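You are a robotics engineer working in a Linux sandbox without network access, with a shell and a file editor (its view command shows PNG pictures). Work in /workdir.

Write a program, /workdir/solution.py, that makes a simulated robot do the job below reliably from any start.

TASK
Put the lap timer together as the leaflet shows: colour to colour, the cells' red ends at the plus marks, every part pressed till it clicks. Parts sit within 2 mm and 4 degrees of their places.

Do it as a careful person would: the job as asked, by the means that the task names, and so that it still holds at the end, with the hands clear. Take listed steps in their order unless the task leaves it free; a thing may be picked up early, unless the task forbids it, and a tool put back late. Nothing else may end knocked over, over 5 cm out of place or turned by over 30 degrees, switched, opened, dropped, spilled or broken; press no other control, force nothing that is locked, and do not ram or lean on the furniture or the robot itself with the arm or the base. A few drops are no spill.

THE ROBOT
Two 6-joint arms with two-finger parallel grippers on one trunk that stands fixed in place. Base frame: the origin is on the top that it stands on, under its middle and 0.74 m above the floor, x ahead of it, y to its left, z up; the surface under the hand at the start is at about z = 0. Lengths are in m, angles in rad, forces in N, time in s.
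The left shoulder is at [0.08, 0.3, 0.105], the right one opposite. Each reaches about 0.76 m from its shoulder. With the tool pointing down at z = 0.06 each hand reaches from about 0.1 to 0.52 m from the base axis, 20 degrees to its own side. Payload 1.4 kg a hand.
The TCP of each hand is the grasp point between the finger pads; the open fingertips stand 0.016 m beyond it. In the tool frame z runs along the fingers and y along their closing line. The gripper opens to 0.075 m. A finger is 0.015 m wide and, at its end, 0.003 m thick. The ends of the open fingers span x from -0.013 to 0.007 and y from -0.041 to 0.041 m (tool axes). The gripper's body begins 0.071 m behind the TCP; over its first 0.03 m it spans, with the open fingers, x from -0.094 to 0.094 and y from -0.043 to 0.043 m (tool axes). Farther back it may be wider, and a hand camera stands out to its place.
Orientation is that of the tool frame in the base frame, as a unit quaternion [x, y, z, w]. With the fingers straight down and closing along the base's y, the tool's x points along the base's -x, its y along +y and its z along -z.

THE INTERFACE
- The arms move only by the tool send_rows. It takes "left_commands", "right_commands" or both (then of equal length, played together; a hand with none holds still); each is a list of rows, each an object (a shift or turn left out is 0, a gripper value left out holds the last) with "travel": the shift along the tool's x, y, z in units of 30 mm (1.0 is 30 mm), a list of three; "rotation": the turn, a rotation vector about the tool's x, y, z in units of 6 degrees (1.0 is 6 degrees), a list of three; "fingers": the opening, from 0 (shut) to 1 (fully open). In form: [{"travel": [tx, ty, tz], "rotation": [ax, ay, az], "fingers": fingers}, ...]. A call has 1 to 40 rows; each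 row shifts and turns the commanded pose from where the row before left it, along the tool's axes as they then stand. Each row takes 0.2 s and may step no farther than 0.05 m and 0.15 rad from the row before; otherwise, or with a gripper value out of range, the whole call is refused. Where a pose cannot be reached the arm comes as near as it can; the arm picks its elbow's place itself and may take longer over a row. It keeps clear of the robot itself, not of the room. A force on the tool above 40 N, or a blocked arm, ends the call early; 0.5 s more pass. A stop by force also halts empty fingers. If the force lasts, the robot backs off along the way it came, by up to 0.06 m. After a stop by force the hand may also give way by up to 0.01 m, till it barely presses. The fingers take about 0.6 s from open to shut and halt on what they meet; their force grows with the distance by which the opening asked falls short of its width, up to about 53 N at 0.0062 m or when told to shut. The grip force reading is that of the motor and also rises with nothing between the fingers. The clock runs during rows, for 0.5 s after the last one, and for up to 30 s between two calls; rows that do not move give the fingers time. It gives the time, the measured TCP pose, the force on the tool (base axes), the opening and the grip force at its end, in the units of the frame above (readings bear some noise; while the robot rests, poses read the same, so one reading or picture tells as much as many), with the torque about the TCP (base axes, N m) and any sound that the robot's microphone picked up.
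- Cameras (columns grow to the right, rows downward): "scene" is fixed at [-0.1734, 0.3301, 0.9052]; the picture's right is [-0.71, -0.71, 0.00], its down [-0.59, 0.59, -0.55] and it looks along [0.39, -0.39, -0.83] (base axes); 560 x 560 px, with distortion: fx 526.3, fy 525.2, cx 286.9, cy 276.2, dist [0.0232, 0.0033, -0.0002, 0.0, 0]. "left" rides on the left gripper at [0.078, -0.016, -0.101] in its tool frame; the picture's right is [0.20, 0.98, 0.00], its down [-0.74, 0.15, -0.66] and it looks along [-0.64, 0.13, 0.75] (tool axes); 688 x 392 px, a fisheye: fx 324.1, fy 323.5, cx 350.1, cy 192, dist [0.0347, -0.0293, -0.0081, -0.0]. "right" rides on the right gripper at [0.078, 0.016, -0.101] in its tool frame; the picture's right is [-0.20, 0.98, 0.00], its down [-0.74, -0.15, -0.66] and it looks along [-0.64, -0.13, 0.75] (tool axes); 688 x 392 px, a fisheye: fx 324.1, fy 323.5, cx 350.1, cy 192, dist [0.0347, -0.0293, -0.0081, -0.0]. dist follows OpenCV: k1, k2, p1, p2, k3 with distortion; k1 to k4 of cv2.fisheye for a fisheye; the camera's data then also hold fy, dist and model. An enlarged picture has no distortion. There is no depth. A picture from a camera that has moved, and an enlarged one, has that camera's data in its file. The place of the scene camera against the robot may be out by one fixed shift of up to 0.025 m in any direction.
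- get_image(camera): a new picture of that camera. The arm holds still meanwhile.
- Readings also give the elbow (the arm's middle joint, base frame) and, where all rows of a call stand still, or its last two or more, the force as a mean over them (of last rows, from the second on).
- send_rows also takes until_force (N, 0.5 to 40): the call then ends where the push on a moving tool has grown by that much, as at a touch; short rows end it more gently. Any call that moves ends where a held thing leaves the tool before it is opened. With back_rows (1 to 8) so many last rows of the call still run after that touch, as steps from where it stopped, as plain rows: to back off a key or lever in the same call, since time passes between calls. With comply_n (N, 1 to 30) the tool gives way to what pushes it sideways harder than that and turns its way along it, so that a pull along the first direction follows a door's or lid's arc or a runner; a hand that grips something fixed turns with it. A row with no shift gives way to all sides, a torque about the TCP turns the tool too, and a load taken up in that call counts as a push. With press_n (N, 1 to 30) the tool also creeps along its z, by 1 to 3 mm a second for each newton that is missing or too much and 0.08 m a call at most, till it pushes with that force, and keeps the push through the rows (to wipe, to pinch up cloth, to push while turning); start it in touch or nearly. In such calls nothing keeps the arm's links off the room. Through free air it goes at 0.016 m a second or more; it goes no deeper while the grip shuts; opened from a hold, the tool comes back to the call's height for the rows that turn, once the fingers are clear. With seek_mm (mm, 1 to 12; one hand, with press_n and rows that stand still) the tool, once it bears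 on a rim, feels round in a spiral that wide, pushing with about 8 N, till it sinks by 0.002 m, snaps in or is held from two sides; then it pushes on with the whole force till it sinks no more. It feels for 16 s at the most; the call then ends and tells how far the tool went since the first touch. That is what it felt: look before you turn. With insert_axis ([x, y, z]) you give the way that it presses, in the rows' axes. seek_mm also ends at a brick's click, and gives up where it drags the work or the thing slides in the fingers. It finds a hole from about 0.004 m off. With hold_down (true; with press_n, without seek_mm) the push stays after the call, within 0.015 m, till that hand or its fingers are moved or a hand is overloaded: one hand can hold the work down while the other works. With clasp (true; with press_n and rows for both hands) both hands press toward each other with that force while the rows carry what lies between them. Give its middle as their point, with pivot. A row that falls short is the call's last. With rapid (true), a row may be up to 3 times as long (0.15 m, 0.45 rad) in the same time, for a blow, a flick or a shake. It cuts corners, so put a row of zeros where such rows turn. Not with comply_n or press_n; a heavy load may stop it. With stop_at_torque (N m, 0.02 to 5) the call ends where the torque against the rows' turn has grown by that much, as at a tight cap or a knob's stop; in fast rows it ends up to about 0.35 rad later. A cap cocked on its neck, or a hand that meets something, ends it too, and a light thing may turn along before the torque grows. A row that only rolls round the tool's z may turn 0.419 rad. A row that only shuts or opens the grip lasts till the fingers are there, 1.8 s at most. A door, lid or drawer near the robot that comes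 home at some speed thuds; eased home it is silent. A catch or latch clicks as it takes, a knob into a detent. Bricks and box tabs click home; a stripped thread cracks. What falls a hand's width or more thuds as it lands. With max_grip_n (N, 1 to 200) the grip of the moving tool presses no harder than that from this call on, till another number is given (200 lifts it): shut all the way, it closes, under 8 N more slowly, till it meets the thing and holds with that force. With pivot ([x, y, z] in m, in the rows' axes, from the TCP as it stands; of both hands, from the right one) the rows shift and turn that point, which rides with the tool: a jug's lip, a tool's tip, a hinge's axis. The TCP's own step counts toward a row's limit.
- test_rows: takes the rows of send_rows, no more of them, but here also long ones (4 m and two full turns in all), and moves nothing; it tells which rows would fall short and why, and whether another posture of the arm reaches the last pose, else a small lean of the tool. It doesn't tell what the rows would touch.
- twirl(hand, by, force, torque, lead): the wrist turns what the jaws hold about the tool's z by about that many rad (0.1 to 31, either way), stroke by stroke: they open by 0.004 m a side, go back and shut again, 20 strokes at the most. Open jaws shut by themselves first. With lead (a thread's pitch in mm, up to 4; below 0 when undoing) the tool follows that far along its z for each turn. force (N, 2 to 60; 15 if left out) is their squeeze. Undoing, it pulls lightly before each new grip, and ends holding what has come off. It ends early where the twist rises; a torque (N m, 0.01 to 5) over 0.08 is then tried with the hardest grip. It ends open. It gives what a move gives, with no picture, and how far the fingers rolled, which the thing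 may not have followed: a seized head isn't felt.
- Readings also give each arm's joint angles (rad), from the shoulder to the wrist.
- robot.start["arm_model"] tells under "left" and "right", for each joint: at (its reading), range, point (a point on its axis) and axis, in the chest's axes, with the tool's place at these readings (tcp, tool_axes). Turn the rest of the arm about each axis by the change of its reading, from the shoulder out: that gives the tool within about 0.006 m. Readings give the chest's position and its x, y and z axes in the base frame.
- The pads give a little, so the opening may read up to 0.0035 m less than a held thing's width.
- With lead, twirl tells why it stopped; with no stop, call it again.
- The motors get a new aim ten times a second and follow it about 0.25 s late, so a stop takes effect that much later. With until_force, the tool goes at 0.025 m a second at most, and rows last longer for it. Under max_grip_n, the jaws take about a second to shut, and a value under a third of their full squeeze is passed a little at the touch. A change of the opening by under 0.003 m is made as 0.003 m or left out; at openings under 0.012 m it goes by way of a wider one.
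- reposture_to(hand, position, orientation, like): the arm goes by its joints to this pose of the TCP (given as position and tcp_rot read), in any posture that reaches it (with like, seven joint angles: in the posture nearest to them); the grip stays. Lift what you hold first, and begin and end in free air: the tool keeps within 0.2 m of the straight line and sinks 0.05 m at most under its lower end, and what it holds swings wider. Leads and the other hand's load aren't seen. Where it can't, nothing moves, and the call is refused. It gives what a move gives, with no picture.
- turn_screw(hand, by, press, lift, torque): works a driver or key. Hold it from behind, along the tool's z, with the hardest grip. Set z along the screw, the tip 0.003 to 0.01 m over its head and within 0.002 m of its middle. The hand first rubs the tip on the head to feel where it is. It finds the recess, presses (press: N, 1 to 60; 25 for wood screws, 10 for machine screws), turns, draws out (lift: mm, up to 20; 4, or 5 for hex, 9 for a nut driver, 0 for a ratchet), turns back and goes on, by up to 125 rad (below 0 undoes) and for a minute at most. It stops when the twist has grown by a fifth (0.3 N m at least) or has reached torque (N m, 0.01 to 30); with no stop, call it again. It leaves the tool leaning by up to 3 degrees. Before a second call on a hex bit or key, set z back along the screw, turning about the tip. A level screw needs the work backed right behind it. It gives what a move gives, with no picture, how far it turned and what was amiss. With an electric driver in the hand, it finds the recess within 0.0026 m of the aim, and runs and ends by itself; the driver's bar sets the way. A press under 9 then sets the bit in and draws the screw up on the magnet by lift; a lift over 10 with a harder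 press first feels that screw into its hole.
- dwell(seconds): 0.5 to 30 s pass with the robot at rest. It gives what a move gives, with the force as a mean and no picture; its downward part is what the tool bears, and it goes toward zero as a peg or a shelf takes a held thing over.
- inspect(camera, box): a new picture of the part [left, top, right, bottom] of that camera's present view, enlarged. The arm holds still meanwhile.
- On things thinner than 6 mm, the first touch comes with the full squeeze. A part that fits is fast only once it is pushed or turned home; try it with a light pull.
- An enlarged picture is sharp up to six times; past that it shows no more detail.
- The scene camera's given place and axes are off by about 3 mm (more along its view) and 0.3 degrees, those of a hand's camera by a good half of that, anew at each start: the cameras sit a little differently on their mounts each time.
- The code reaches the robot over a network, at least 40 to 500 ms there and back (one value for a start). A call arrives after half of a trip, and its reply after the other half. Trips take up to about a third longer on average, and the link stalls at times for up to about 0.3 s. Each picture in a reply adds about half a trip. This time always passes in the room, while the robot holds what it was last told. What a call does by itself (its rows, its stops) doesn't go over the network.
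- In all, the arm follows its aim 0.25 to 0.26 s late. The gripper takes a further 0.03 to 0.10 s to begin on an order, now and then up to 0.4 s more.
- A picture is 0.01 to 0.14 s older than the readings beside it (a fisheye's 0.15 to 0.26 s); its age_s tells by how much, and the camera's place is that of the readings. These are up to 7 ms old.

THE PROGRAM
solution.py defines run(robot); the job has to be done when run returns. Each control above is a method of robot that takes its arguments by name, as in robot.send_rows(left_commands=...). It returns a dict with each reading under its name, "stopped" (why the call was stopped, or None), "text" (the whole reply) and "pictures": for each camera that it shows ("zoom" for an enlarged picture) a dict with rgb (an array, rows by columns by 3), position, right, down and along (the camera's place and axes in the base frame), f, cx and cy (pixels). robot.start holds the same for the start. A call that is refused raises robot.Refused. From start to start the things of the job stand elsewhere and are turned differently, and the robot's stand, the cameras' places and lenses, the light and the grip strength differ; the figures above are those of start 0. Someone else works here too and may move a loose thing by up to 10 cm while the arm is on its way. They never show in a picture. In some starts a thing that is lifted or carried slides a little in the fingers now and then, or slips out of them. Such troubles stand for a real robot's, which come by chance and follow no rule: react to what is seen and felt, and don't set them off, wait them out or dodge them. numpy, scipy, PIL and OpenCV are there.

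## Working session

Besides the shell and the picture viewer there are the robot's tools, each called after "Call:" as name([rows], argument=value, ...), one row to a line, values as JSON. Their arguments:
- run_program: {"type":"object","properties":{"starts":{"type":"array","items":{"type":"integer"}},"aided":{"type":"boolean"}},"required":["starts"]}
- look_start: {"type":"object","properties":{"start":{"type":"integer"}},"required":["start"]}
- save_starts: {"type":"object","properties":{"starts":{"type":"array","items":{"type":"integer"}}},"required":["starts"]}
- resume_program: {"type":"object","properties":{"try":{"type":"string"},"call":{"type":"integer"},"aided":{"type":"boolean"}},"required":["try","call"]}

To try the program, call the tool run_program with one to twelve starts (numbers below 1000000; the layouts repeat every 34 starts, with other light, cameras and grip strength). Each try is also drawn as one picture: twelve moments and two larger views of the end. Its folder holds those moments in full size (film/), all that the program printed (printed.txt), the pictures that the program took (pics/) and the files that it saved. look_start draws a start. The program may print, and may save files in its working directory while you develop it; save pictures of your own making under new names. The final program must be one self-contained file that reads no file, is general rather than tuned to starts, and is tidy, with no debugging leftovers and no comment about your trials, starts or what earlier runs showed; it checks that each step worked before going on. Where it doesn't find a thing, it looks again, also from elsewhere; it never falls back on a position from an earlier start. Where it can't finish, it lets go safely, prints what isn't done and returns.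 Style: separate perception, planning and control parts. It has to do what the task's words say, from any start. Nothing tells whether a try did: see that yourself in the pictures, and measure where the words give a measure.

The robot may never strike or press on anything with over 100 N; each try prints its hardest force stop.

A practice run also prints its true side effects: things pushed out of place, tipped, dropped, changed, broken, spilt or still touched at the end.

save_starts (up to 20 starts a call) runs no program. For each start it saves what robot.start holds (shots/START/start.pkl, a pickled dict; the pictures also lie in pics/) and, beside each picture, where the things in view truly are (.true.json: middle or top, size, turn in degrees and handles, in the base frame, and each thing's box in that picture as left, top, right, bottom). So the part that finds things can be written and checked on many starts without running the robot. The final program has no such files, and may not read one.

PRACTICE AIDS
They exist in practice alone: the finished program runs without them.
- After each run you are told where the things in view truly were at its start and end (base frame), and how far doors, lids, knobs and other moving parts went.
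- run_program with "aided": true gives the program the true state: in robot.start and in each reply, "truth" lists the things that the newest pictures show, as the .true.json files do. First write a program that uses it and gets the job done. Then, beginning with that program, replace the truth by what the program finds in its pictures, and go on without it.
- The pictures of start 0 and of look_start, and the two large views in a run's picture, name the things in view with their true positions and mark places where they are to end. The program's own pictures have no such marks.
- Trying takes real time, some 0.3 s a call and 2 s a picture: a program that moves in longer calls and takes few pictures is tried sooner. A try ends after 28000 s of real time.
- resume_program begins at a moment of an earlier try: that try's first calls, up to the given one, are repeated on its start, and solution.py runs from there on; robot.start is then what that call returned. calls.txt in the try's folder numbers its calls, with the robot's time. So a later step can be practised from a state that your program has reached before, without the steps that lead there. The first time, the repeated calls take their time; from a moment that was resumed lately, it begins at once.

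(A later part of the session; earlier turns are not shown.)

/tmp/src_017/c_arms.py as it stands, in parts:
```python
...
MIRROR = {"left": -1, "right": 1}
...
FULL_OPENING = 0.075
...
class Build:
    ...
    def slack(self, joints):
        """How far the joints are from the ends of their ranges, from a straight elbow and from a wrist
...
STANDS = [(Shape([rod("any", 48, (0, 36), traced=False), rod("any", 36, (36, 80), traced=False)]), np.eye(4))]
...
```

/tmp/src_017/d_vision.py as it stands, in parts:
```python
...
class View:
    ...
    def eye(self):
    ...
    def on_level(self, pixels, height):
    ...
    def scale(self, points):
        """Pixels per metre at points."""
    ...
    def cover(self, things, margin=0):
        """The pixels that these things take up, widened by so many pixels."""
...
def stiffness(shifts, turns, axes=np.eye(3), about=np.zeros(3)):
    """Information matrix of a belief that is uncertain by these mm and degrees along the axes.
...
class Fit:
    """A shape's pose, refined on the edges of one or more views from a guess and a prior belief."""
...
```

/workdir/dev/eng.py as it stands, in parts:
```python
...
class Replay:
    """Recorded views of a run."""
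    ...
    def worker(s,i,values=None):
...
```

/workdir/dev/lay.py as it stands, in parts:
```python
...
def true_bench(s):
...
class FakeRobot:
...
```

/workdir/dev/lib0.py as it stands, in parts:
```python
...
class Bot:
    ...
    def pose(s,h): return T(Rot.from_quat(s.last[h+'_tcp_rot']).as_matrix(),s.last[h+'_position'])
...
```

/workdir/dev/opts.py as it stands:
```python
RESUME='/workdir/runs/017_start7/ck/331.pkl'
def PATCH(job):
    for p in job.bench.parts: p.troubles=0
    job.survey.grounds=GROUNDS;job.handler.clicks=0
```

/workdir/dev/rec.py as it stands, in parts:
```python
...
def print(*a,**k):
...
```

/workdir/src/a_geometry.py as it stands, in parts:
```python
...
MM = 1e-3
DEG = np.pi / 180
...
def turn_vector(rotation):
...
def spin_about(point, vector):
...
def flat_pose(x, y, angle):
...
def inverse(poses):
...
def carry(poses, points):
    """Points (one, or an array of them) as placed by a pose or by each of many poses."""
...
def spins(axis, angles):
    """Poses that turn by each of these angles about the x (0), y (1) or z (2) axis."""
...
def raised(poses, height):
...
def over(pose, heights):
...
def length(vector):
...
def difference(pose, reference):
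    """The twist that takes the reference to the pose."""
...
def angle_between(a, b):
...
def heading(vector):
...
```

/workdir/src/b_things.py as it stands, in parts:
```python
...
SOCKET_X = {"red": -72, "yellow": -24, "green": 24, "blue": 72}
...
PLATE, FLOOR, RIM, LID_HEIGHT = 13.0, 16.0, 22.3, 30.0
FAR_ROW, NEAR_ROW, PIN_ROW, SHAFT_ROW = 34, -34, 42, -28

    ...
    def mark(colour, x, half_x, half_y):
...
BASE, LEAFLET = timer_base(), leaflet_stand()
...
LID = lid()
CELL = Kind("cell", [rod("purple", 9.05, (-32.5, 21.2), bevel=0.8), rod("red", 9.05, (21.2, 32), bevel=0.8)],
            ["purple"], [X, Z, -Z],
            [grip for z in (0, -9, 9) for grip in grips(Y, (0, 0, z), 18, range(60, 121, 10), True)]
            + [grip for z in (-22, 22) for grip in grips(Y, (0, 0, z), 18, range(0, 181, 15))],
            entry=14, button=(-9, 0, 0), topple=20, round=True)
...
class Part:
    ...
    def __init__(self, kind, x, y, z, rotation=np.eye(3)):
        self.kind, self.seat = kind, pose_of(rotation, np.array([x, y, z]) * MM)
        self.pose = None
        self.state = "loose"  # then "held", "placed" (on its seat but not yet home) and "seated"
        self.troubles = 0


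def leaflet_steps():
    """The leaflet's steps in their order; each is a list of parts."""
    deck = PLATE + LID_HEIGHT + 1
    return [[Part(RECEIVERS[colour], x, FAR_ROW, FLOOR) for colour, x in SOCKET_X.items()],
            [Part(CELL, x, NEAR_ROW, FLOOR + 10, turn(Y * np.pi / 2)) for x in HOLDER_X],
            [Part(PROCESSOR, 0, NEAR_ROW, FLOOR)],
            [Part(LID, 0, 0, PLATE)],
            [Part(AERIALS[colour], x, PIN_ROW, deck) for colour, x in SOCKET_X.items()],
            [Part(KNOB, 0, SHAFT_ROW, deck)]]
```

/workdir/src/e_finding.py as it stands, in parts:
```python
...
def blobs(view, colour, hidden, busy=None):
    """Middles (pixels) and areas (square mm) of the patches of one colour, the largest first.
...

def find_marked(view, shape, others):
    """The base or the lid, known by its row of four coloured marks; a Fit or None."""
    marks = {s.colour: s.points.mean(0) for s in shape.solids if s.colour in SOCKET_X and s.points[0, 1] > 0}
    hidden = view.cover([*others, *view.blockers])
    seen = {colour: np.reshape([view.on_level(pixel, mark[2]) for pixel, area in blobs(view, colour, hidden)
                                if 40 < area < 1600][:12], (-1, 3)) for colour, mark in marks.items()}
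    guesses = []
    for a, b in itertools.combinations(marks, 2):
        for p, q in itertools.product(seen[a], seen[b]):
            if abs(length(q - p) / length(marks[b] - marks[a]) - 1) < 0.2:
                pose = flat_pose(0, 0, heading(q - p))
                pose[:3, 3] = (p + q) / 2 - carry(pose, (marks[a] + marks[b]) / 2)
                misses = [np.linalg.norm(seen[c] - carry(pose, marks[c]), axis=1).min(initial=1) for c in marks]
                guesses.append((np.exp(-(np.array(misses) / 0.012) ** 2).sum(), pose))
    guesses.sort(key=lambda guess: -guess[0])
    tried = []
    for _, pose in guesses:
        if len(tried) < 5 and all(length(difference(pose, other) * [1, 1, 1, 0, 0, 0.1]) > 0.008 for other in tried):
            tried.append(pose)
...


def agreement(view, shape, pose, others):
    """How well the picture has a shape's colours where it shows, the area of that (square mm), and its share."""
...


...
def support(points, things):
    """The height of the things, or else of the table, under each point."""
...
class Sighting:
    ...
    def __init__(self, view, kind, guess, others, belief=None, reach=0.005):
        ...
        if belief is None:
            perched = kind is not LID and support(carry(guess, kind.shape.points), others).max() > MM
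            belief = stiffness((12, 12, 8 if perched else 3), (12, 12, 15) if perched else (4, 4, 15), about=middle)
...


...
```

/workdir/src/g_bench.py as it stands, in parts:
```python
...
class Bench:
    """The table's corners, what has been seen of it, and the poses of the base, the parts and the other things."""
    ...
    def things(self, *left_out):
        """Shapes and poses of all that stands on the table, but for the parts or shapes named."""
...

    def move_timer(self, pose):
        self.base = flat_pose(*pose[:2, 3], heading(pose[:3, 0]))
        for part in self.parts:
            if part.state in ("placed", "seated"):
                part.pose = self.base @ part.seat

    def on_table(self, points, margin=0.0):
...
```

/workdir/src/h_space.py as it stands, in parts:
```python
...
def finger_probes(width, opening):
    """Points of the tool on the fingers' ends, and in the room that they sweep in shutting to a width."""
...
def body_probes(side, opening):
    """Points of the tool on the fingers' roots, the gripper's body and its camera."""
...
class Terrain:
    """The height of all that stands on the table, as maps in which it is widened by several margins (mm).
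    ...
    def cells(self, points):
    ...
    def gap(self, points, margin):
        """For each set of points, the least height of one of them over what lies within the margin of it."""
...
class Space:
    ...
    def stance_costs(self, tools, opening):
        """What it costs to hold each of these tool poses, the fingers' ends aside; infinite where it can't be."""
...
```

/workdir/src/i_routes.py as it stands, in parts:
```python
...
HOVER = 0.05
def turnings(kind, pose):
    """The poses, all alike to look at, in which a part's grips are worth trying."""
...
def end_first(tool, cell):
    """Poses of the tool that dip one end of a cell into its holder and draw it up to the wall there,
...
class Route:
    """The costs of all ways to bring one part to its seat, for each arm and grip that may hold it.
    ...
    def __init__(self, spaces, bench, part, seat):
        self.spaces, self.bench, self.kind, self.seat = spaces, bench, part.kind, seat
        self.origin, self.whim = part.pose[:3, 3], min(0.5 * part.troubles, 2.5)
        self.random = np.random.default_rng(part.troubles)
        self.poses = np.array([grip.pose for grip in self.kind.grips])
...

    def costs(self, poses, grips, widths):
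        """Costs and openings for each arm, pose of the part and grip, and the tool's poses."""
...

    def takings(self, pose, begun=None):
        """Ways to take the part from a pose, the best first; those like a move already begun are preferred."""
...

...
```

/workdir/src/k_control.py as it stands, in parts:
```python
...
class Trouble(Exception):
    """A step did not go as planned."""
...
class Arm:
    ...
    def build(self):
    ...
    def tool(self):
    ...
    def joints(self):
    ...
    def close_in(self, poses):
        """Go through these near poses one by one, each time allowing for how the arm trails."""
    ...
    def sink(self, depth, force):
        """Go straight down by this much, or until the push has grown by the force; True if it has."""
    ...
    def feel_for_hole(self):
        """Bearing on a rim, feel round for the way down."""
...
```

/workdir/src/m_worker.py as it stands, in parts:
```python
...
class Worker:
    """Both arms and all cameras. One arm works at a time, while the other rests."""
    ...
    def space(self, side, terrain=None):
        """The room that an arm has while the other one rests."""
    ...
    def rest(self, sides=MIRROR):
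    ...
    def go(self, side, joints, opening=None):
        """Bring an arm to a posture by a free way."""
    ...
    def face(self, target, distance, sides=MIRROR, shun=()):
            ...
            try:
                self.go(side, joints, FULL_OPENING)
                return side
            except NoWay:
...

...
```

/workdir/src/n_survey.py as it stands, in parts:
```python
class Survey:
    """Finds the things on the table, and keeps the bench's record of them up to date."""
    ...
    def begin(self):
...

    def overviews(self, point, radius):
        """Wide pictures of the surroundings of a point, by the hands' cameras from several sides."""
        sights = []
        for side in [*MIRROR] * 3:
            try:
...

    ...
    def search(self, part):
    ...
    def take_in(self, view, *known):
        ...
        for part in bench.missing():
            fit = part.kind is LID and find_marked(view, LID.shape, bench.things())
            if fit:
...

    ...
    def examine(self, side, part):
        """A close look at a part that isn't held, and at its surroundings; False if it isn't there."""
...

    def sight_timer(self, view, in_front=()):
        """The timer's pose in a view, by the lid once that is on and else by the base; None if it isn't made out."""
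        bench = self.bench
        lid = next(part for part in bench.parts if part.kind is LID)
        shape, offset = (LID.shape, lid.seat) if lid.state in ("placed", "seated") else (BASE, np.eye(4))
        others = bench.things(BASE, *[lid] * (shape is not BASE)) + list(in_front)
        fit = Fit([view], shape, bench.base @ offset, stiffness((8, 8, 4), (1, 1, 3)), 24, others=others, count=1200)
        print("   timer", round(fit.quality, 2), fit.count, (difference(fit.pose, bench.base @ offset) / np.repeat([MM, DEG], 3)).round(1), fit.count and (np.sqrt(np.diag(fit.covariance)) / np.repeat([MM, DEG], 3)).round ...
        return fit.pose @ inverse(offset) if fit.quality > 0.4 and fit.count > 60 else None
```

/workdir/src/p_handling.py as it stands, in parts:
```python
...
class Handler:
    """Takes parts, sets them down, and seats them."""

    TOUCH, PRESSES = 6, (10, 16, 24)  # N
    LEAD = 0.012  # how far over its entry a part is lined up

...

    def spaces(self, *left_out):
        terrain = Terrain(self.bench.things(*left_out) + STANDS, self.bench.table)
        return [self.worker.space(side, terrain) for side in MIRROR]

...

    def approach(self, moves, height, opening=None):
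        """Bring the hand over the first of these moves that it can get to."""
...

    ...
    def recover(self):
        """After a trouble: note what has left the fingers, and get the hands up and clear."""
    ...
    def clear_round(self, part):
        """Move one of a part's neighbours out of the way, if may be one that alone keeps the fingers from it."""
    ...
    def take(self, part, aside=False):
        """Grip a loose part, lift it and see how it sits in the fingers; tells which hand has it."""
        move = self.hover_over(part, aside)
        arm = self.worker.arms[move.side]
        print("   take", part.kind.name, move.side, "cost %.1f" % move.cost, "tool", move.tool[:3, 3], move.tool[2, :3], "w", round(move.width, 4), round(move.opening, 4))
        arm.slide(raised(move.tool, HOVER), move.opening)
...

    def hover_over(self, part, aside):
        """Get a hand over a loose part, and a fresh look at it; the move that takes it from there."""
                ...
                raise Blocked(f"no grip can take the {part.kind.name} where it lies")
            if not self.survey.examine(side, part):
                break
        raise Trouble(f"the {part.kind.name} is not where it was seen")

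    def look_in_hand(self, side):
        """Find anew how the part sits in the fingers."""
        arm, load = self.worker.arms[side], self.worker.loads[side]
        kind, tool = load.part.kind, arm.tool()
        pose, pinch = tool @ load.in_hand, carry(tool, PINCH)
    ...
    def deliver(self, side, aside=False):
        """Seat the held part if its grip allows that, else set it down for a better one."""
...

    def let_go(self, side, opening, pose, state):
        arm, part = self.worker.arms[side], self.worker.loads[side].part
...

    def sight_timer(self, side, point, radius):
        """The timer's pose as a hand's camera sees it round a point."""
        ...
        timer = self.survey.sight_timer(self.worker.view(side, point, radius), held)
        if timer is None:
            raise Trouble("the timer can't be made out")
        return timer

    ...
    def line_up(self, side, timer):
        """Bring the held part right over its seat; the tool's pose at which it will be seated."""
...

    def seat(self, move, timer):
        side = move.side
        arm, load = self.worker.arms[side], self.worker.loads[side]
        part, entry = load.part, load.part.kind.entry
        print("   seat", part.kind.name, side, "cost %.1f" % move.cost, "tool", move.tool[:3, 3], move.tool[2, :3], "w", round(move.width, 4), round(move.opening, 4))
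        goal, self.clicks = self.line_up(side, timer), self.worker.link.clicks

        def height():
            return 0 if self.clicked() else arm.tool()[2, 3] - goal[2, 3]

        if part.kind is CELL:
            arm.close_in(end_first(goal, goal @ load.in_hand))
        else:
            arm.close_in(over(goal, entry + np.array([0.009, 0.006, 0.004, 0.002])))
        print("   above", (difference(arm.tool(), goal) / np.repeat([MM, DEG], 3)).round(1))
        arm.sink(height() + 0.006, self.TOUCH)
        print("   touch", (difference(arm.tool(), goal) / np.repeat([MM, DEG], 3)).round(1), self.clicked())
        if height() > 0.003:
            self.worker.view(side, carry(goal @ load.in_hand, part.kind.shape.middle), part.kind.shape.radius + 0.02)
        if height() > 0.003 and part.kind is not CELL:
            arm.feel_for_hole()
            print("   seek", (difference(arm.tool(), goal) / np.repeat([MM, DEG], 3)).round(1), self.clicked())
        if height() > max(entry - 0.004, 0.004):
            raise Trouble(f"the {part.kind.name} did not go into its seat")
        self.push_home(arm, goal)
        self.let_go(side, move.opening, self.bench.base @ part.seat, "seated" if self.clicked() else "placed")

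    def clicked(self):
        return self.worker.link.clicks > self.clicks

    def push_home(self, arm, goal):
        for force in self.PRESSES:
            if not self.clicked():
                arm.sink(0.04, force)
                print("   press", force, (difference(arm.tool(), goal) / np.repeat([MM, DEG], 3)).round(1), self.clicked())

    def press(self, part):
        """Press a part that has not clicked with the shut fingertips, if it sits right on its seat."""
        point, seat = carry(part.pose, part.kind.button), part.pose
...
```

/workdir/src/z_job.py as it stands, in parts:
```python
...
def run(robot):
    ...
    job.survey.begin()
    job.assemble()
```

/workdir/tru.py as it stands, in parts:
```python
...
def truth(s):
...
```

```bash
cd /workdir && sed -i 's/FAR_ROW, NEAR_ROW, PIN_ROW, SHAFT_ROW = 34, -34, 42, -28/FAR_ROW, NEAR_ROW, PIN_ROW, SHAFT_ROW = 34, -34, 42, -40/; s/\[Part(PROCESSOR, 0, NEAR_ROW, FLOOR)\]/[Part(PROCESSOR, 0, NEAR_ROW, FLOOR, turn(Z * np.pi))]/; s/ A part.s own axes are the timer.s when it is seated\.//' src/b_things.py && sed -n 3,7p src/b_things.py && cat dev/t8.py && cat dev/ckl.py; for s in 8 21 29 32; do python - <<E
from tru import truth
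print($s,[(t['name'][:12],t['centre'][:2],t['yaw'],t['tilt']) for t in truth($s)])
E
done
```

```text
# cells toward the receivers, z up.
# ======================================================================================

SOCKET_X = {"red": -72, "yellow": -24, "green": 24, "blue": 72}
HOLDER_X = (-62, 62)
exec(open('/workdir/dev/eng.py').read());exec(open('/workdir/dev/lay.py').read())
for s in eval(sys.argv[1]):
    b=true_bench(s)
    if b is None: print(s,'no base');continue
    w=Worker(FakeRobot(s),b);t0=time.process_time();out=[]
    for step in b.steps:
        for p in step:
            seat=b.base@p.seat
            if p.pose is not None:
                ter=Terrain(b.things(p)+STANDS,b.table);r=Route([w.space(k,ter) for k in MIRROR],b,p,seat);m=r.takings(p.pose)
                nm=''.join(x[0] for x in p.kind.name.split())
                out.append('%s:%s'%(nm,'%s%.1f'%(m[0].side[0],m[0].cost) if m else 'NONE%s(%d)'%(p.pose[:2,3].round(2),np.isfinite(r.to_go).sum())))
            p.pose,p.state=seat,'seated'
    print(s,b.base[:2,3].round(2),'%.0fs'%(time.process_time()-t0),' '.join(out),flush=True)
# load a checkpoint offline: job=ck(run,n)
exec(open('/workdir/dev/eng.py').read())
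exec(open('/workdir/src/z_job.py').read())
class _R: pass
def ck(run,n=None):
    d='/workdir/runs/'+run+'/ck/';ns=sorted(int(f[:-4]) for f in os.listdir(d));n=ns[-1] if n is None else max(k for k in ns if k<=n)
    N={k:globals()[k] for k in('BASE','LEAFLET','PEG_BLOCK','CELL_REST')}
    for k in SMALL_KINDS+[LID]: N[k.name]=k;N[k.name+' shape']=k.shape
    class U(pickle.Unpickler):
        def persistent_load(s,k): return _R() if k=='robot' else globals()[k[6:]] if k.startswith('class:') else N[k]
    return U(open(d+'%d.pkl'%n,'rb')).load()[0]
8 [('red receiver', [0.485, 0.264], -26.0, 90), ('yellow recei', [0.175, -0.166], -67.0, 90), ('green receiv', [0.215, 0.02], 113.0, 90), ('blue receive', [0.124, 0.096], 31.0, 90), ('purple cell', [0.161, -0.332], 68.0, 0), ('purple cell', [0.294, -0.433], -108.0, 11), ('processor mo', [0.165, -0.408], -34.0, 90), ('grey timer l', [0.411, -0.442], -89.0, 0), ('red stub aer', [0.431, -0.234], -40.0, 88), ('yellow stub ', [0.306, 0.223], -172.0, 88), ('green stub a', [0.472, -0.094], 78.0, 88), ('blue stub ae', [0.464, -0.268], 22.0, 88), ('orange menu ', [0.23, -0.458], 100.0, 0), ('cell rest', [0.257, -0.36], -90.0, 0), ('peg block', [0.38, 0.085], -90.0, 0), ('timer base', [0.3, -0.17], -90.0, 0)]
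21 [('red receiver', [0.452, 0.254], 36.0, 90), ('yellow recei', [0.296, 0.222], -153.0, 90), ('green receiv', [0.109, 0.081], 113.0, 90), ('purple cell', [0.151, -0.251], 13.0, 0), ('purple cell', [0.239, -0.266], 180.0, 146), ('processor mo', [0.178, 0.001], 83.0, 90), ('grey timer l', [0.396, -0.307], -85.0, 0), ('red stub aer', [0.291, 0.15], -154.0, 88), ('yellow stub ', [0.48, 0.146], -133.0, 88), ('green stub a', [0.289, 0.33], -137.0, 88), ('blue stub ae', [0.463, -0.164], 173.0, 88), ('orange menu ', [0.287, -0.42], 20.0, 0), ('peg block', [0.38, 0.185], -90.0, 0), ('cell rest', [0.26, -0.259], -91.0, 0), ('timer base', [0.3, -0.07], -90.0, 0), ('leaflet', [0.61, -0.05], -90.0, 0)]
29 [('red receiver', [0.064, 0.105], -113.0, 90), ('yellow recei', [0.297, 0.476], 127.0, 90), ('green receiv', [0.448, 0.327], 25.0, 90), ('blue receive', [0.126, 0.066], -22.0, 90), ('purple cell', [0.197, -0.348], -12.0, 0), ('purple cell', [0.182, -0.127], -83.0, 5), ('processor mo', [0.42, -0.044], 22.0, 90), ('grey timer l', [0.46, -0.32], -123.0, 0), ('red stub aer', [0.213, 0.206], 96.0, 88), ('yellow stub ', [0.287, 0.419], -35.0, 88), ('green stub a', [0.292, 0.208], -177.0, 87), ('blue stub ae', [0.248, 0.432], 108.0, 88), ('orange menu ', [0.297, -0.375], -149.0, 0), ('peg block', [0.38, 0.285], -90.0, 0), ('leaflet', [0.59, 0.088], -90.0, 0), ('timer base', [0.3, 0.03], -90.0, 0)]
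32 [('red receiver', [0.227, 0.29], 162.0, 90), ('yellow recei', [0.289, 0.509], 99.0, 90), ('green receiv', [0.119, 0.429], 42.0, 90), ('blue receive', [0.085, 0.151], 62.0, 90), ('purple cell', [0.135, -0.023], 96.0, 0), ('purple cell', [0.293, -0.048], -104.0, 5), ('processor mo', [0.198, -0.177], 143.0, 90), ('grey timer l', [0.457, -0.14], 169.0, 0), ('red stub aer', [0.178, 0.3], -175.0, 88), ('yellow stub ', [0.464, 0.276], 106.0, 88), ('green stub a', [0.437, 0.312], 134.0, 88), ('blue stub ae', [0.334, 0.355], -114.0, 102), ('orange menu ', [0.22, -0.121], -83.0, 0), ('peg block', [0.364, 0.415], -84.0, 0), ('timer base', [0.3, 0.13], -90.0, 0), ('leaflet', [0.609, 0.17], -90.0, 0)]
```

```bash
cd /workdir && cat dev/lay.py; cat > dev/t9.py <<'E'
exec(open('/workdir/dev/eng.py').read());exec(open('/workdir/dev/lay.py').read())
ims=[]
for s,name in ((8,'green aerial'),(21,'cell'),(29,'yellow receiver'),(32,'yellow aerial')):
    b=true_bench(s);w=Worker(FakeRobot(s),b)
    for p in b.parts:
        seat=b.base@p.seat
        if p.kind.name==name:
            ter=Terrain(b.things(p)+STANDS,b.table);r=Route([w.space(k,ter) for k in MIRROR],b,p,seat)
            if not r.takings(p.pose): break
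        p.pose,p.state=seat,'seated'
    poses=turnings(p.kind,p.pose);tools=(poses[:,None]@r.poses).reshape(-1,4,4);wd=np.tile(r.widths,len(poses))
    ok=(tools[:,2,2]<-.3)&(np.abs(tools[:,2,1])<.35);print(s,name,p.pose[:3,3],'orient ok',ok.sum())
    for sp in r.spaces:
        a=ok&(sp.build.slack(sp.build.joints(raised(tools,HOVER)))>.04)
        f=np.array([ter.gap(carry(t,finger_probes(x,x+.005)),0)>-.5*MM for t,x in zip(tools,wd)])
        bd=np.array([ter.gap(carry(t,body_probes(sp.side,round(x+.014,4))),8)>4*MM for t,x in zip(tools,wd)])
        st=np.array([np.isfinite(sp.stance_costs(t[None],x+.014))[0] for t,x in zip(tools,wd)])
        print('  ',sp.side,'reach',a.sum(),'fingers',(a&f).sum(),'body',(a&bd).sum(),'stance',(a&st).sum(),'all',(a&f&st).sum())
    T=Terrain(b.things()+STANDS,b.table);c=T.cells(p.pose[:3,3]);h=T.maps[0][c[0]-60:c[0]+60,c[1]-60:c[1]+60][::-1,::-1]
    ims.append(cv2.resize(cv2.applyColorMap((np.sqrt(np.clip(h/.15,0,1))*255).astype(np.uint8),cv2.COLORMAP_TURBO),None,fx=4,fy=4,interpolation=0))
cv2.imwrite('v/a.png',np.hstack(ims))
E
python dev/t9.py
```

```text
# a Bench from the truth of a layout
from tru import truth
import os;os.chdir('/workdir')
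def true_bench(s):
    b=Bench();T=truth(s)
    for t in T:
        c=np.array(t['centre']);n=t['name']
        if n=='timer base': b.base=flat_pose(*c[:2],t['yaw']*DEG)
        if n=='peg block': b.fixtures[PEG_BLOCK]=flat_pose(*c[:2],t['yaw']*DEG)
        if n=='cell rest': b.fixtures[CELL_REST]=flat_pose(*c[:2],t['yaw']*DEG)
    if b.base is None: return None
    x,y=b.base[:2,3];b.table=np.array([[x-.38,y-.61],[x+.43,y+.61]])
    b.fixtures[LEAFLET]=flat_pose(x+.31,y+.045,-np.pi/2)
    for t in T:
        if 'rest' in t['name']: continue
        for p in b.parts:
            if p.pose is None and all(w in t['name'] for w in p.kind.name.split()):
                k=p.kind;yaw=t['yaw']*DEG
                rest=k.rests[0] if (k.round or k is LID) else k.rests[1]
                a=0
                if k is CELL: a=yaw-heading(rest[:3,2])
                elif k.round and k is not KNOB: a=yaw+(np.pi if 'blue' in k.name and t['foot_top_z'][1]<.0195 else 98*DEG)-heading(rest[:3,2])
                elif k is LID: a=yaw
                elif k is not KNOB: a=yaw+(0 if k is PROCESSOR else 9*DEG)-heading(rest[:3,2])
                p.pose=flat_pose(*t['centre'][:2],a)@rest
                p.pose[2,3]+=max(0,t['foot_top_z'][0]);break
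    return b
YAW_AERIAL=YAW_BOX=0
class FakeRobot:
    def __init__(s,n): s.start=pickle.load(open(f'/workdir/shots/{n}/start.pkl','rb'))
8 green aerial [ 0.505 -0.096  0.007] orient ok 60
   left reach 8 fingers 8 body 0 stance 0 all 0
   right reach 15 fingers 15 body 0 stance 0 all 0
21 cell [ 0.239 -0.266  0.009] orient ok 78
   left reach 0 fingers 0 body 0 stance 0 all 0
   right reach 32 fingers 0 body 27 stance 17 all 0
29 yellow receiver [0.312 0.461 0.011] orient ok 38
   left reach 25 fingers 0 body 17 stance 17 all 0
   right reach 0 fingers 0 body 0 stance 0 all 0
32 yellow aerial [0.494 0.289 0.007] orient ok 60
   left reach 18 fingers 18 body 0 stance 0 all 0
   right reach 2 fingers 2 body 0 stance 0 all 0
```

View /workdir/v/a.png

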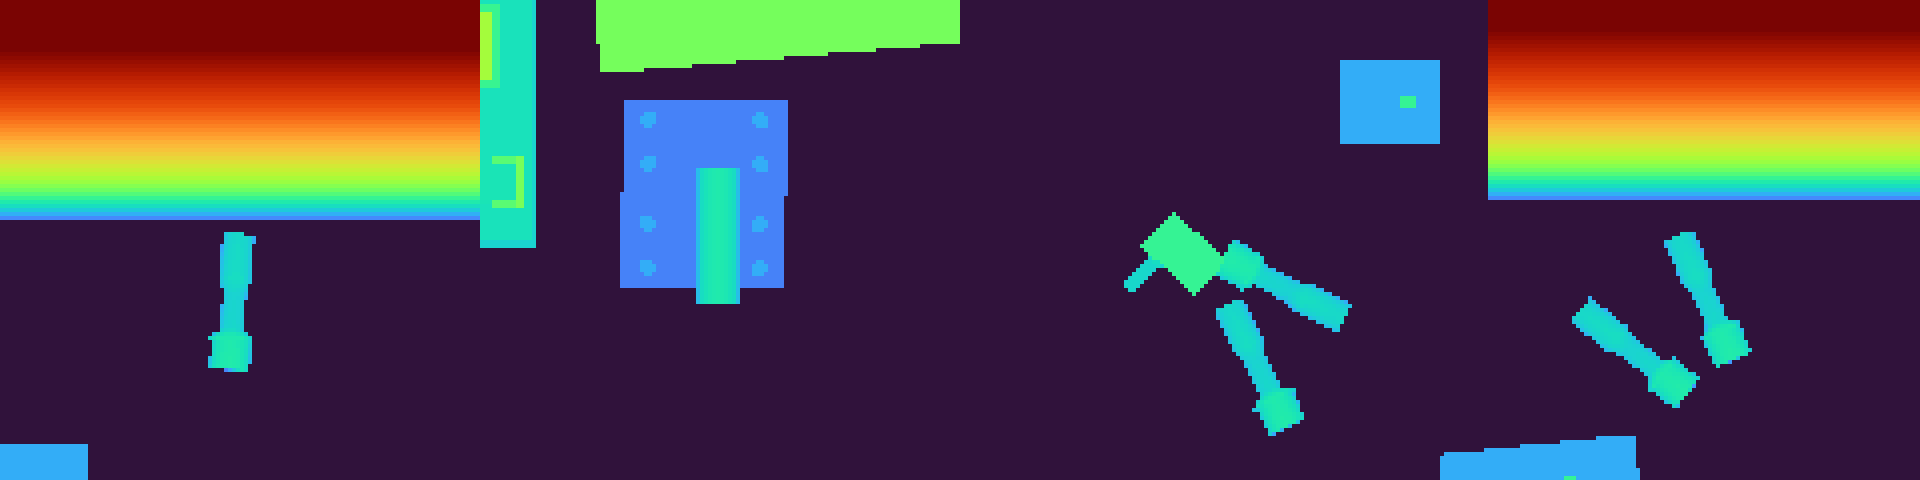

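```bash
cd /workdir && cat > dev/t10.py <<'E'
exec(open('/workdir/dev/eng.py').read());exec(open('/workdir/dev/lay.py').read())
for s in range(34):
  for stage in (0,1,2):
    b=true_bench(s)
    if b is None: break
    w=Worker(FakeRobot(s),b);out=[]
    for p in b.parts[:[0,7,8][stage]]: p.pose,p.state=b.base@p.seat,'seated'
    for p in b.parts[8:12]:
        if p.pose is None or p.pose[0,3]<.4: continue
        ter=Terrain(b.things(p)+STANDS,b.table);r=Route([w.space(k,ter) for k in MIRROR],b,p,None)
        ps=turnings(p.kind,p.pose)
        n=[np.isfinite(r.costs(ps@spins(2,a*DEG),r.poses,r.widths)[0]).sum() for a in (0,-20,20)]
        c=carry(p.pose,(0,0,.045))
        m=[np.isfinite(r.costs(spin_about(c,a*DEG*Z)@ps,r.poses,r.widths)[0]).sum() for a in (-30,-15,15,30)]
        if n[0]<3: out.append('%s %s twist %s'%(p.kind.name[:3],np.array(n),np.array(m)))
    if out: print(s,stage,out,flush=True)
E
python dev/t10.py
```

```text
22 0 ['red [2 0 0] twist [ 2  2  5 14]']
22 1 ['red [2 0 0] twist [ 1  2  5 15]']
22 2 ['red [2 0 0] twist [ 1  2  5 15]']
```

```bash
cd /workdir && python - <<'E'
import re
def sub(f,a,b,n=1):
    s=open(f).read();assert s.count(a)>=1,(f,a);open(f,'w').write(s.replace(a,b) if n==0 else s.replace(a,b,n))
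f='src/e_finding.py'
s=open(f).read();i=s.index('def find_marked');j=s.index('def agreement')
s=s[:i]+'''def find_marked(view, shape, others, levels=(0,), riders=()):
    """The base or the lid, known by its row of four coloured marks; a Fit or None.

    It stands at one of the levels. Riders are things that it bears, with their poses in its axes."""
    marks = {s.colour: s.points.mean(0) for s in shape.solids if s.colour in SOCKET_X and s.points[0, 1] > 0}
    hidden = view.cover([thing for thing in others if thing[0] is LEAFLET] + view.blockers)
    patches = {colour: np.reshape([pixel for pixel, area in blobs(view, colour, hidden) if 40 < area < 1600][:12], (-1, 2))
               for colour in marks}
    guesses = []
    for level, (a, b) in itertools.product(levels, itertools.combinations(marks, 2)):
        seen = {colour: view.on_level(patches[colour], mark[2] + level) for colour, mark in marks.items()}
        for p, q in itertools.product(seen[a], seen[b]):
            if abs(length(q - p) / length(marks[b] - marks[a]) - 1) < 0.2:
                pose = flat_pose(0, 0, heading(q - p))
                pose[:3, 3] = (p + q) / 2 - carry(pose, (marks[a] + marks[b]) / 2)
                misses = [np.linalg.norm(seen[c] - carry(pose, marks[c]), axis=1).min(initial=1) for c in marks]
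                guesses.append((np.exp(-(np.array(misses) / 0.012) ** 2).sum(), pose))
    guesses.sort(key=lambda guess: -guess[0])
    tried = []
    for _, pose in guesses:
        if len(tried) < 5 and all(length(difference(pose, other) * [1, 1, 1, 0, 0, 0.1]) > 0.008 for other in tried):
            tried.append(pose)
            near = [*others, *((rider, pose @ place) for rider, place in riders)]
            fit = Fit([view], shape, pose, stiffness(15, 8), 0.012 * view.scale(pose[:3, 3]), others=near, count=600)
            if fit.quality > 0.6 and fit.count > 120 and agreement(view, shape, fit.pose, near)[0] > 0.6:
                return fit
    return None


'''+s[j:]
open(f,'w').write(s)
sub(f,"perched = kind is not LID and support(","perched = kind is LID or support(")

f='src/n_survey.py'
sub(f,"find_marked(view, LID.shape, bench.things())","find_marked(view, LID.shape, bench.things(), (0, 0.015, 0.03))")
s=open(f).read();i=s.index('    def sight_timer')
s=s[:i]+'''    def sight_timer(self, view, in_front=()):
        """The timer's pose in a view, or None if it isn't made out."""
        bench = self.bench
        shape, offset = bench.timer_face()
        others = [thing for thing in bench.things(BASE) if thing[0] is not shape] + list(in_front)
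        fit = Fit([view], shape, bench.base @ offset, stiffness((8, 8, 4), (1, 1, 3)), 24, others=others, count=1200)
        print("   timer", round(fit.quality, 2), fit.count, (difference(fit.pose, bench.base @ offset) / np.repeat([MM, DEG], 3)).round(1), fit.count and (np.sqrt(np.diag(fit.covariance)) / np.repeat([MM, DEG], 3)).round(2))
        return fit.pose @ inverse(offset) if fit.quality > 0.4 and fit.count > 60 else None

    def find_timer(self, side):
        """Look for the timer from farther off, and note it if it has been moved."""
        bench = self.bench
        shape, offset = bench.timer_face()
        riders = [(part.kind.shape, inverse(offset) @ part.seat) for part in bench.mounted() if part.kind.shape is not shape]
        for _, view in self.overviews(bench.base[:3, 3], 0.22, [side]):
            fit = find_marked(view, shape, bench.things(BASE, *bench.mounted()), [offset[2, 3]], riders)
            if fit:
                change = difference(fit.pose @ inverse(offset), bench.base)
                if length(change[:2]) > 0.005 or abs(change[5]) > 2 * DEG:
                    bench.move_timer(fit.pose @ inverse(offset))
                return
'''
open(f,'w').write(s)
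sub(f,'''    def overviews(self, point, radius):''','''    def overviews(self, point, radius, sides=MIRROR):''')
sub(f,"for side in [*MIRROR] * 3:","for side in [*sides] * 3:")

f='src/g_bench.py'
sub(f,'''    def move_timer(self, pose):
        self.base = flat_pose(*pose[:2, 3], heading(pose[:3, 0]))
        for part in self.parts:
            if part.state in ("placed", "seated"):
                part.pose = self.base @ part.seat
''','''    def mounted(self):
        return [part for part in self.parts if part.state in ("placed", "seated")]

    def timer_face(self):
        """The shape by which the timer is known, the lid once that is on and else the base, and its pose in the timer."""
        return next(((LID.shape, part.seat) for part in self.mounted() if part.kind is LID), (BASE, np.eye(4)))

    def move_timer(self, pose):
        self.base = flat_pose(*pose[:2, 3], heading(pose[:3, 0]))
        for part in self.mounted():
            part.pose = self.base @ part.seat
''')

f='src/m_worker.py'
sub(f,'''                self.go(side, joints, FULL_OPENING)
                return side''','''                self.go(side, joints, None if self.loads[side] else FULL_OPENING)
                return side''')

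f='src/i_routes.py'
sub(f,'''min(0.5 * part.troubles, 2.5)
        self.random = np.random.default_rng(part.troubles)''','''min(0.5 * part.troubles, 2.5)
        self.random = np.random.default_rng(part.troubles)''')
sub(f,'''    def takings(self, pose, begun=None):''','''    def choices(self, pose):
        """How many ways there are to take the part from a pose."""
        return np.isfinite(self.costs(turnings(self.kind, pose), self.poses, self.widths)[0]).sum()

    def takings(self, pose, begun=None):''')

f='src/b_things.py'
sub(f,"        self.troubles = 0","        self.troubles = self.takings = 0")

f='src/p_handling.py'
sub(f,"(10, 16, 24)","(10, 16, 24, 33)")
sub(f,'''    def spaces(self, *left_out):
        terrain = Terrain(self.bench.things(*left_out) + STANDS, self.bench.table)''','''    def spaces(self, *left_out, added=()):
        terrain = Terrain([*self.bench.things(*left_out), *STANDS, *added], self.bench.table)''')
sub(f,'''    def approach(self''','''    def ease(self, part, rivals):
        """How many ways there will be to take a part once its rivals are seated; infinite if there is none now."""
        if part.pose is None:
            return -1
        seated = [(rival.kind.shape, self.bench.base @ rival.seat) for rival in rivals if rival is not part]
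        now, later = (Route(self.spaces(part, added=added), self.bench, part, None).choices(part.pose)
                      for added in ([], seated))
        return later if now else np.inf

    def approach(self''')
sub(f,'''        if timer is None:
            raise Trouble("the timer can't be made out")''','''        if timer is None:
            self.survey.find_timer(side)
            raise Trouble("the timer can't be made out where it stood")''')
sub(f,'''        move = self.hover_over(part, aside)
        arm = self.worker.arms[move.side]
''','''        part.takings += 1
        if part.takings % 6 == 0:
            raise Trouble(f"the {part.kind.name} has been taken up again and again")
        move = self.hover_over(part, aside)
        arm = self.worker.arms[move.side]
''')
s=open(f).read();i=s.index('    def seat(self, move');j=s.index('    def clicked(')
s=s[:i]+'''    def seat(self, move, timer):
        side = move.side
        arm, part = self.worker.arms[side], self.worker.loads[side].part
        print("   seat", part.kind.name, side, "cost %.1f" % move.cost, "tool", move.tool[:3, 3], move.tool[2, :3], "w", round(move.width, 4), round(move.opening, 4))
        goal, self.clicks = self.line_up(side, timer), self.worker.link.clicks
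        try:
            self.insert(side, goal)
        except Trouble:
            if not self.clicked():
                raise
        self.push_home(arm, goal)
        part.presses = 0
        self.let_go(side, move.opening, self.bench.base @ part.seat, "seated" if self.clicked() else "placed")

    def insert(self, side, goal):
        """Lower the held part till it is well into its seat."""
        arm, load = self.worker.arms[side], self.worker.loads[side]
        kind = load.part.kind

        def height():
            return 0 if self.clicked() else arm.tool()[2, 3] - goal[2, 3]

        if kind is CELL:
            arm.close_in(end_first(goal, goal @ load.in_hand))
        else:
            arm.close_in(over(goal, kind.entry + np.array([0.009, 0.006, 0.004, 0.002])))
        print("   above", (difference(arm.tool(), goal) / np.repeat([MM, DEG], 3)).round(1))
        arm.sink(height() + 0.006, self.TOUCH)
        print("   touch", (difference(arm.tool(), goal) / np.repeat([MM, DEG], 3)).round(1), self.clicked())
        if height() > 0.003:
            self.worker.view(side, carry(goal @ load.in_hand, kind.shape.middle), kind.shape.radius + 0.02)
        if height() > 0.003 and kind is not CELL:
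            arm.feel_for_hole()
            print("   seek", (difference(arm.tool(), goal) / np.repeat([MM, DEG], 3)).round(1), self.clicked())
        if height() > max(kind.entry - 0.004, 0.004):
            raise Trouble(f"the {kind.name} did not go into its seat")

'''+s[j:]
open(f,'w').write(s)
sub(f,'''        if not self.survey.examine(side, part):
            raise Trouble(f"the {part.kind.name} is not on its seat")
        error = difference(part.pose, seat)
        if length(error[:2]) > 0.005 or angle_between(part.pose[:3, 2], seat[:3, 2]) > 8 * DEG or (
                length(error[3:]) > 10 * DEG and not part.kind.round):
            part.state = "loose"
            raise Trouble(f"the {part.kind.name} sits askew")
''','''        if not self.survey.examine(side, part):
            raise Trouble(f"the {part.kind.name} is not on its seat")
        error, part.presses = difference(part.pose, seat), part.presses + 1
        skew = angle_between(part.pose[:3, 2], seat[:3, 2]) if part.kind.round else length(error[3:])
        if length(error[:2]) > 0.005 or skew > (4 if part.kind is LID else 9) * DEG or part.presses > 2:
            part.state = "loose"
            raise Trouble(f"the {part.kind.name} sits askew")
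''')
sub('src/b_things.py',"self.troubles = self.takings = 0","self.troubles = self.takings = self.presses = 0")

open('src/z_job.py','w').write('''

# ======================================================================================
# The job
# ======================================================================================

class Job:
    PATIENCE = 12  # troubles with one part

    def __init__(self, robot):
        self.bench = Bench()
        self.worker = Worker(robot, self.bench)
        self.survey = Survey(self.worker)
        self.handler = Handler(self.worker, self.survey)

    def assemble(self):
        for step in self.bench.steps:
            while waiting := [part for part in step if part.state != "seated"]:
                self.fit(min(waiting, key=lambda part: (
                    part.state == "loose", part.troubles // 4, self.handler.ease(part, waiting))))

    def fit(self, part):
        """Work on a part till it is seated, or lies loose after some troubles."""
        limit = part.troubles + 4
        while part.state != "seated" and (part.troubles < limit or part.state != "loose"):
            try:
                self.advance(part)
            except Trouble as trouble:
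                print("Trouble:", trouble)
                part.troubles += 1
                with contextlib.suppress(Trouble):
                    self.handler.recover()
                if part.troubles >= self.PATIENCE:
                    raise

    def advance(self, part):
        """Do the next thing toward seating a part."""
        for side, load in self.worker.loads.items():
            if load:
                return self.handler.deliver(side, aside=load.part is not part)
        if part.state == "placed":
            return self.handler.press(part)
        if part.pose is None:
            return self.survey.search(part)
        try:
            return self.handler.take(part)
        except Blocked:
            return self.handler.clear_round(part)

    def leave(self):
        """Put down what is held, and take the hands well away."""
        for side, load in self.worker.loads.items():
            with contextlib.suppress(Trouble):
                if load:
                    self.handler.deliver(side, aside=True)
            with contextlib.suppress(Trouble):
                if self.worker.loads[side]:
                    self.handler.put_down_here(side)
                self.worker.rest([side])


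def run(robot):
    job = Job(robot)
    try:
        job.survey.begin()
        job.assemble()
    except Trouble as trouble:
        print(f"Stopped because {trouble}.")
    job.leave()
    undone = [part.kind.name for part in job.bench.parts if part.state != "seated"]
    print(f"Not done: {', '.join(undone)}." if undone else "Done: every part has clicked home.")
''')
sub(f,'''    def let_go(self''','''    def put_down_here(self, side):
        arm, load = self.worker.arms[side], self.worker.loads[side]
        arm.sink(arm.tool()[2, 3], self.TOUCH)
        self.let_go(side, load.width + 0.01, arm.tool() @ load.in_hand, "loose")

    def let_go(self''')
sub('dev/xj.py','''        job.assemble()
''','''        try: job.assemble()
        except Trouble as t: print('RESULT gave up',t)
        job.leave()
''')
E
grep -n "def things" -A7 src/g_bench.py; echo > dev/opts.py; python build.py x_common xj && python -c "import solution" && cat > dev/l3.py <<'E'
exec(open('/workdir/dev/eng.py').read())
R=Replay('019_start7')
for i,r in enumerate(R.recs):
    if 552<r['n']<640:
        w=R.worker(i);v=R.view(i,w=w);t=time.time();f=find_marked(v,LID.shape,w.bench.things(),(0,.015,.03))
        print(r['n'],r['middle'],f and (round(f.quality,2),f.pose[:3,3],turn_vector(f.pose)/DEG),'%.1f'%(time.time()-t))
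    if r['n'] in (336,368,379,412,452):
        w=R.worker(i);v=R.view(i,w=w);b=w.bench;f=find_marked(v,BASE,b.things(BASE,*b.mounted()),[0],[(p.kind.shape,p.seat) for p in b.mounted()])
        print('base',r['n'],r['middle'],f and (round(f.quality,2),f.pose[:3,3],turn_vector(f.pose)/DEG))
E
python dev/l3.py
```

```text
21:    def things(self, *left_out):
22-        """Shapes and poses of all that stands on the table, but for the parts or shapes named."""
23-        things = [(part.kind.shape, part.pose) for part in self.parts
24-                  if part.pose is not None and part.state != "held" and part not in left_out]
25-        return things + [(shape, pose) for shape, pose in [(BASE, self.base), *self.fixtures.items()]
26-                         if pose is not None and shape not in left_out]
27-
28-    def mounted(self):
2459 lines
base 336 [ 0.292 -0.078  0.007] None
base 368 [0.267 0.192 0.026] (0.71, array([ 0.3  ,  0.131, -0.001]), array([ -0.245,  -0.108, -89.965]))
base 379 [ 0.147 -0.019  0.009] None
base 412 [ 0.2   -0.182  0.014] None
base 452 [ 0.19 -0.16  0.02] None
555 [0.3  0.13 0.  ] (0.98, array([0.296, 0.131, 0.026]), array([ -6.707,   6.565, -89.85 ])) 0.4
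558 [0.51 0.23 0.  ] None 0.9
563 [0.06 0.29 0.  ] None 0.2
568 [ 0.08 -0.32  0.  ] None 0.2
573 [0.23 0.19 0.  ] (0.91, array([0.294, 0.132, 0.026]), array([ -6.338,   6.631, -89.82 ])) 0.5
578 [0.31 0.3  0.  ] None 0.2
581 [0.39 0.08 0.  ] (0.97, array([0.296, 0.13 , 0.025]), array([ -6.636,   6.501, -90.11 ])) 0.6
584 [0.51 0.31 0.  ] (0.95, array([0.296, 0.131, 0.027]), array([ -6.237,   6.081, -89.885])) 0.4
589 [0.05 0.4  0.  ] None 0.2
594 [0.51 0.15 0.  ] (0.98, array([0.296, 0.13 , 0.027]), array([ -6.301,   6.6  , -90.122])) 0.3
599 [0.09 0.2  0.  ] None 0.3
602 [ 0.02 -0.1   0.  ] None 0.2
605 [0.36 0.41 0.  ] None 0.2
608 [0.11 0.32 0.  ] None 0.2
613 [ 0.05 -0.24  0.  ] None 0.2
616 [ 0.53 -0.07  0.  ] None 0.2
619 [0.22 0.67 0.  ] None 0.2
624 [0.02 0.23 0.  ] None 0.2
627 [0.05 0.02 0.  ] None 0.2
632 [ 0.02 -0.37  0.  ] None 0.2
635 [0.56 0.36 0.  ] None 0.2
```

```bash
cd /workdir && echo "STOP=lambda job,part: job.worker.link.readings['time_s']>2000" > dev/opts.py
```

```text
(no output)
```

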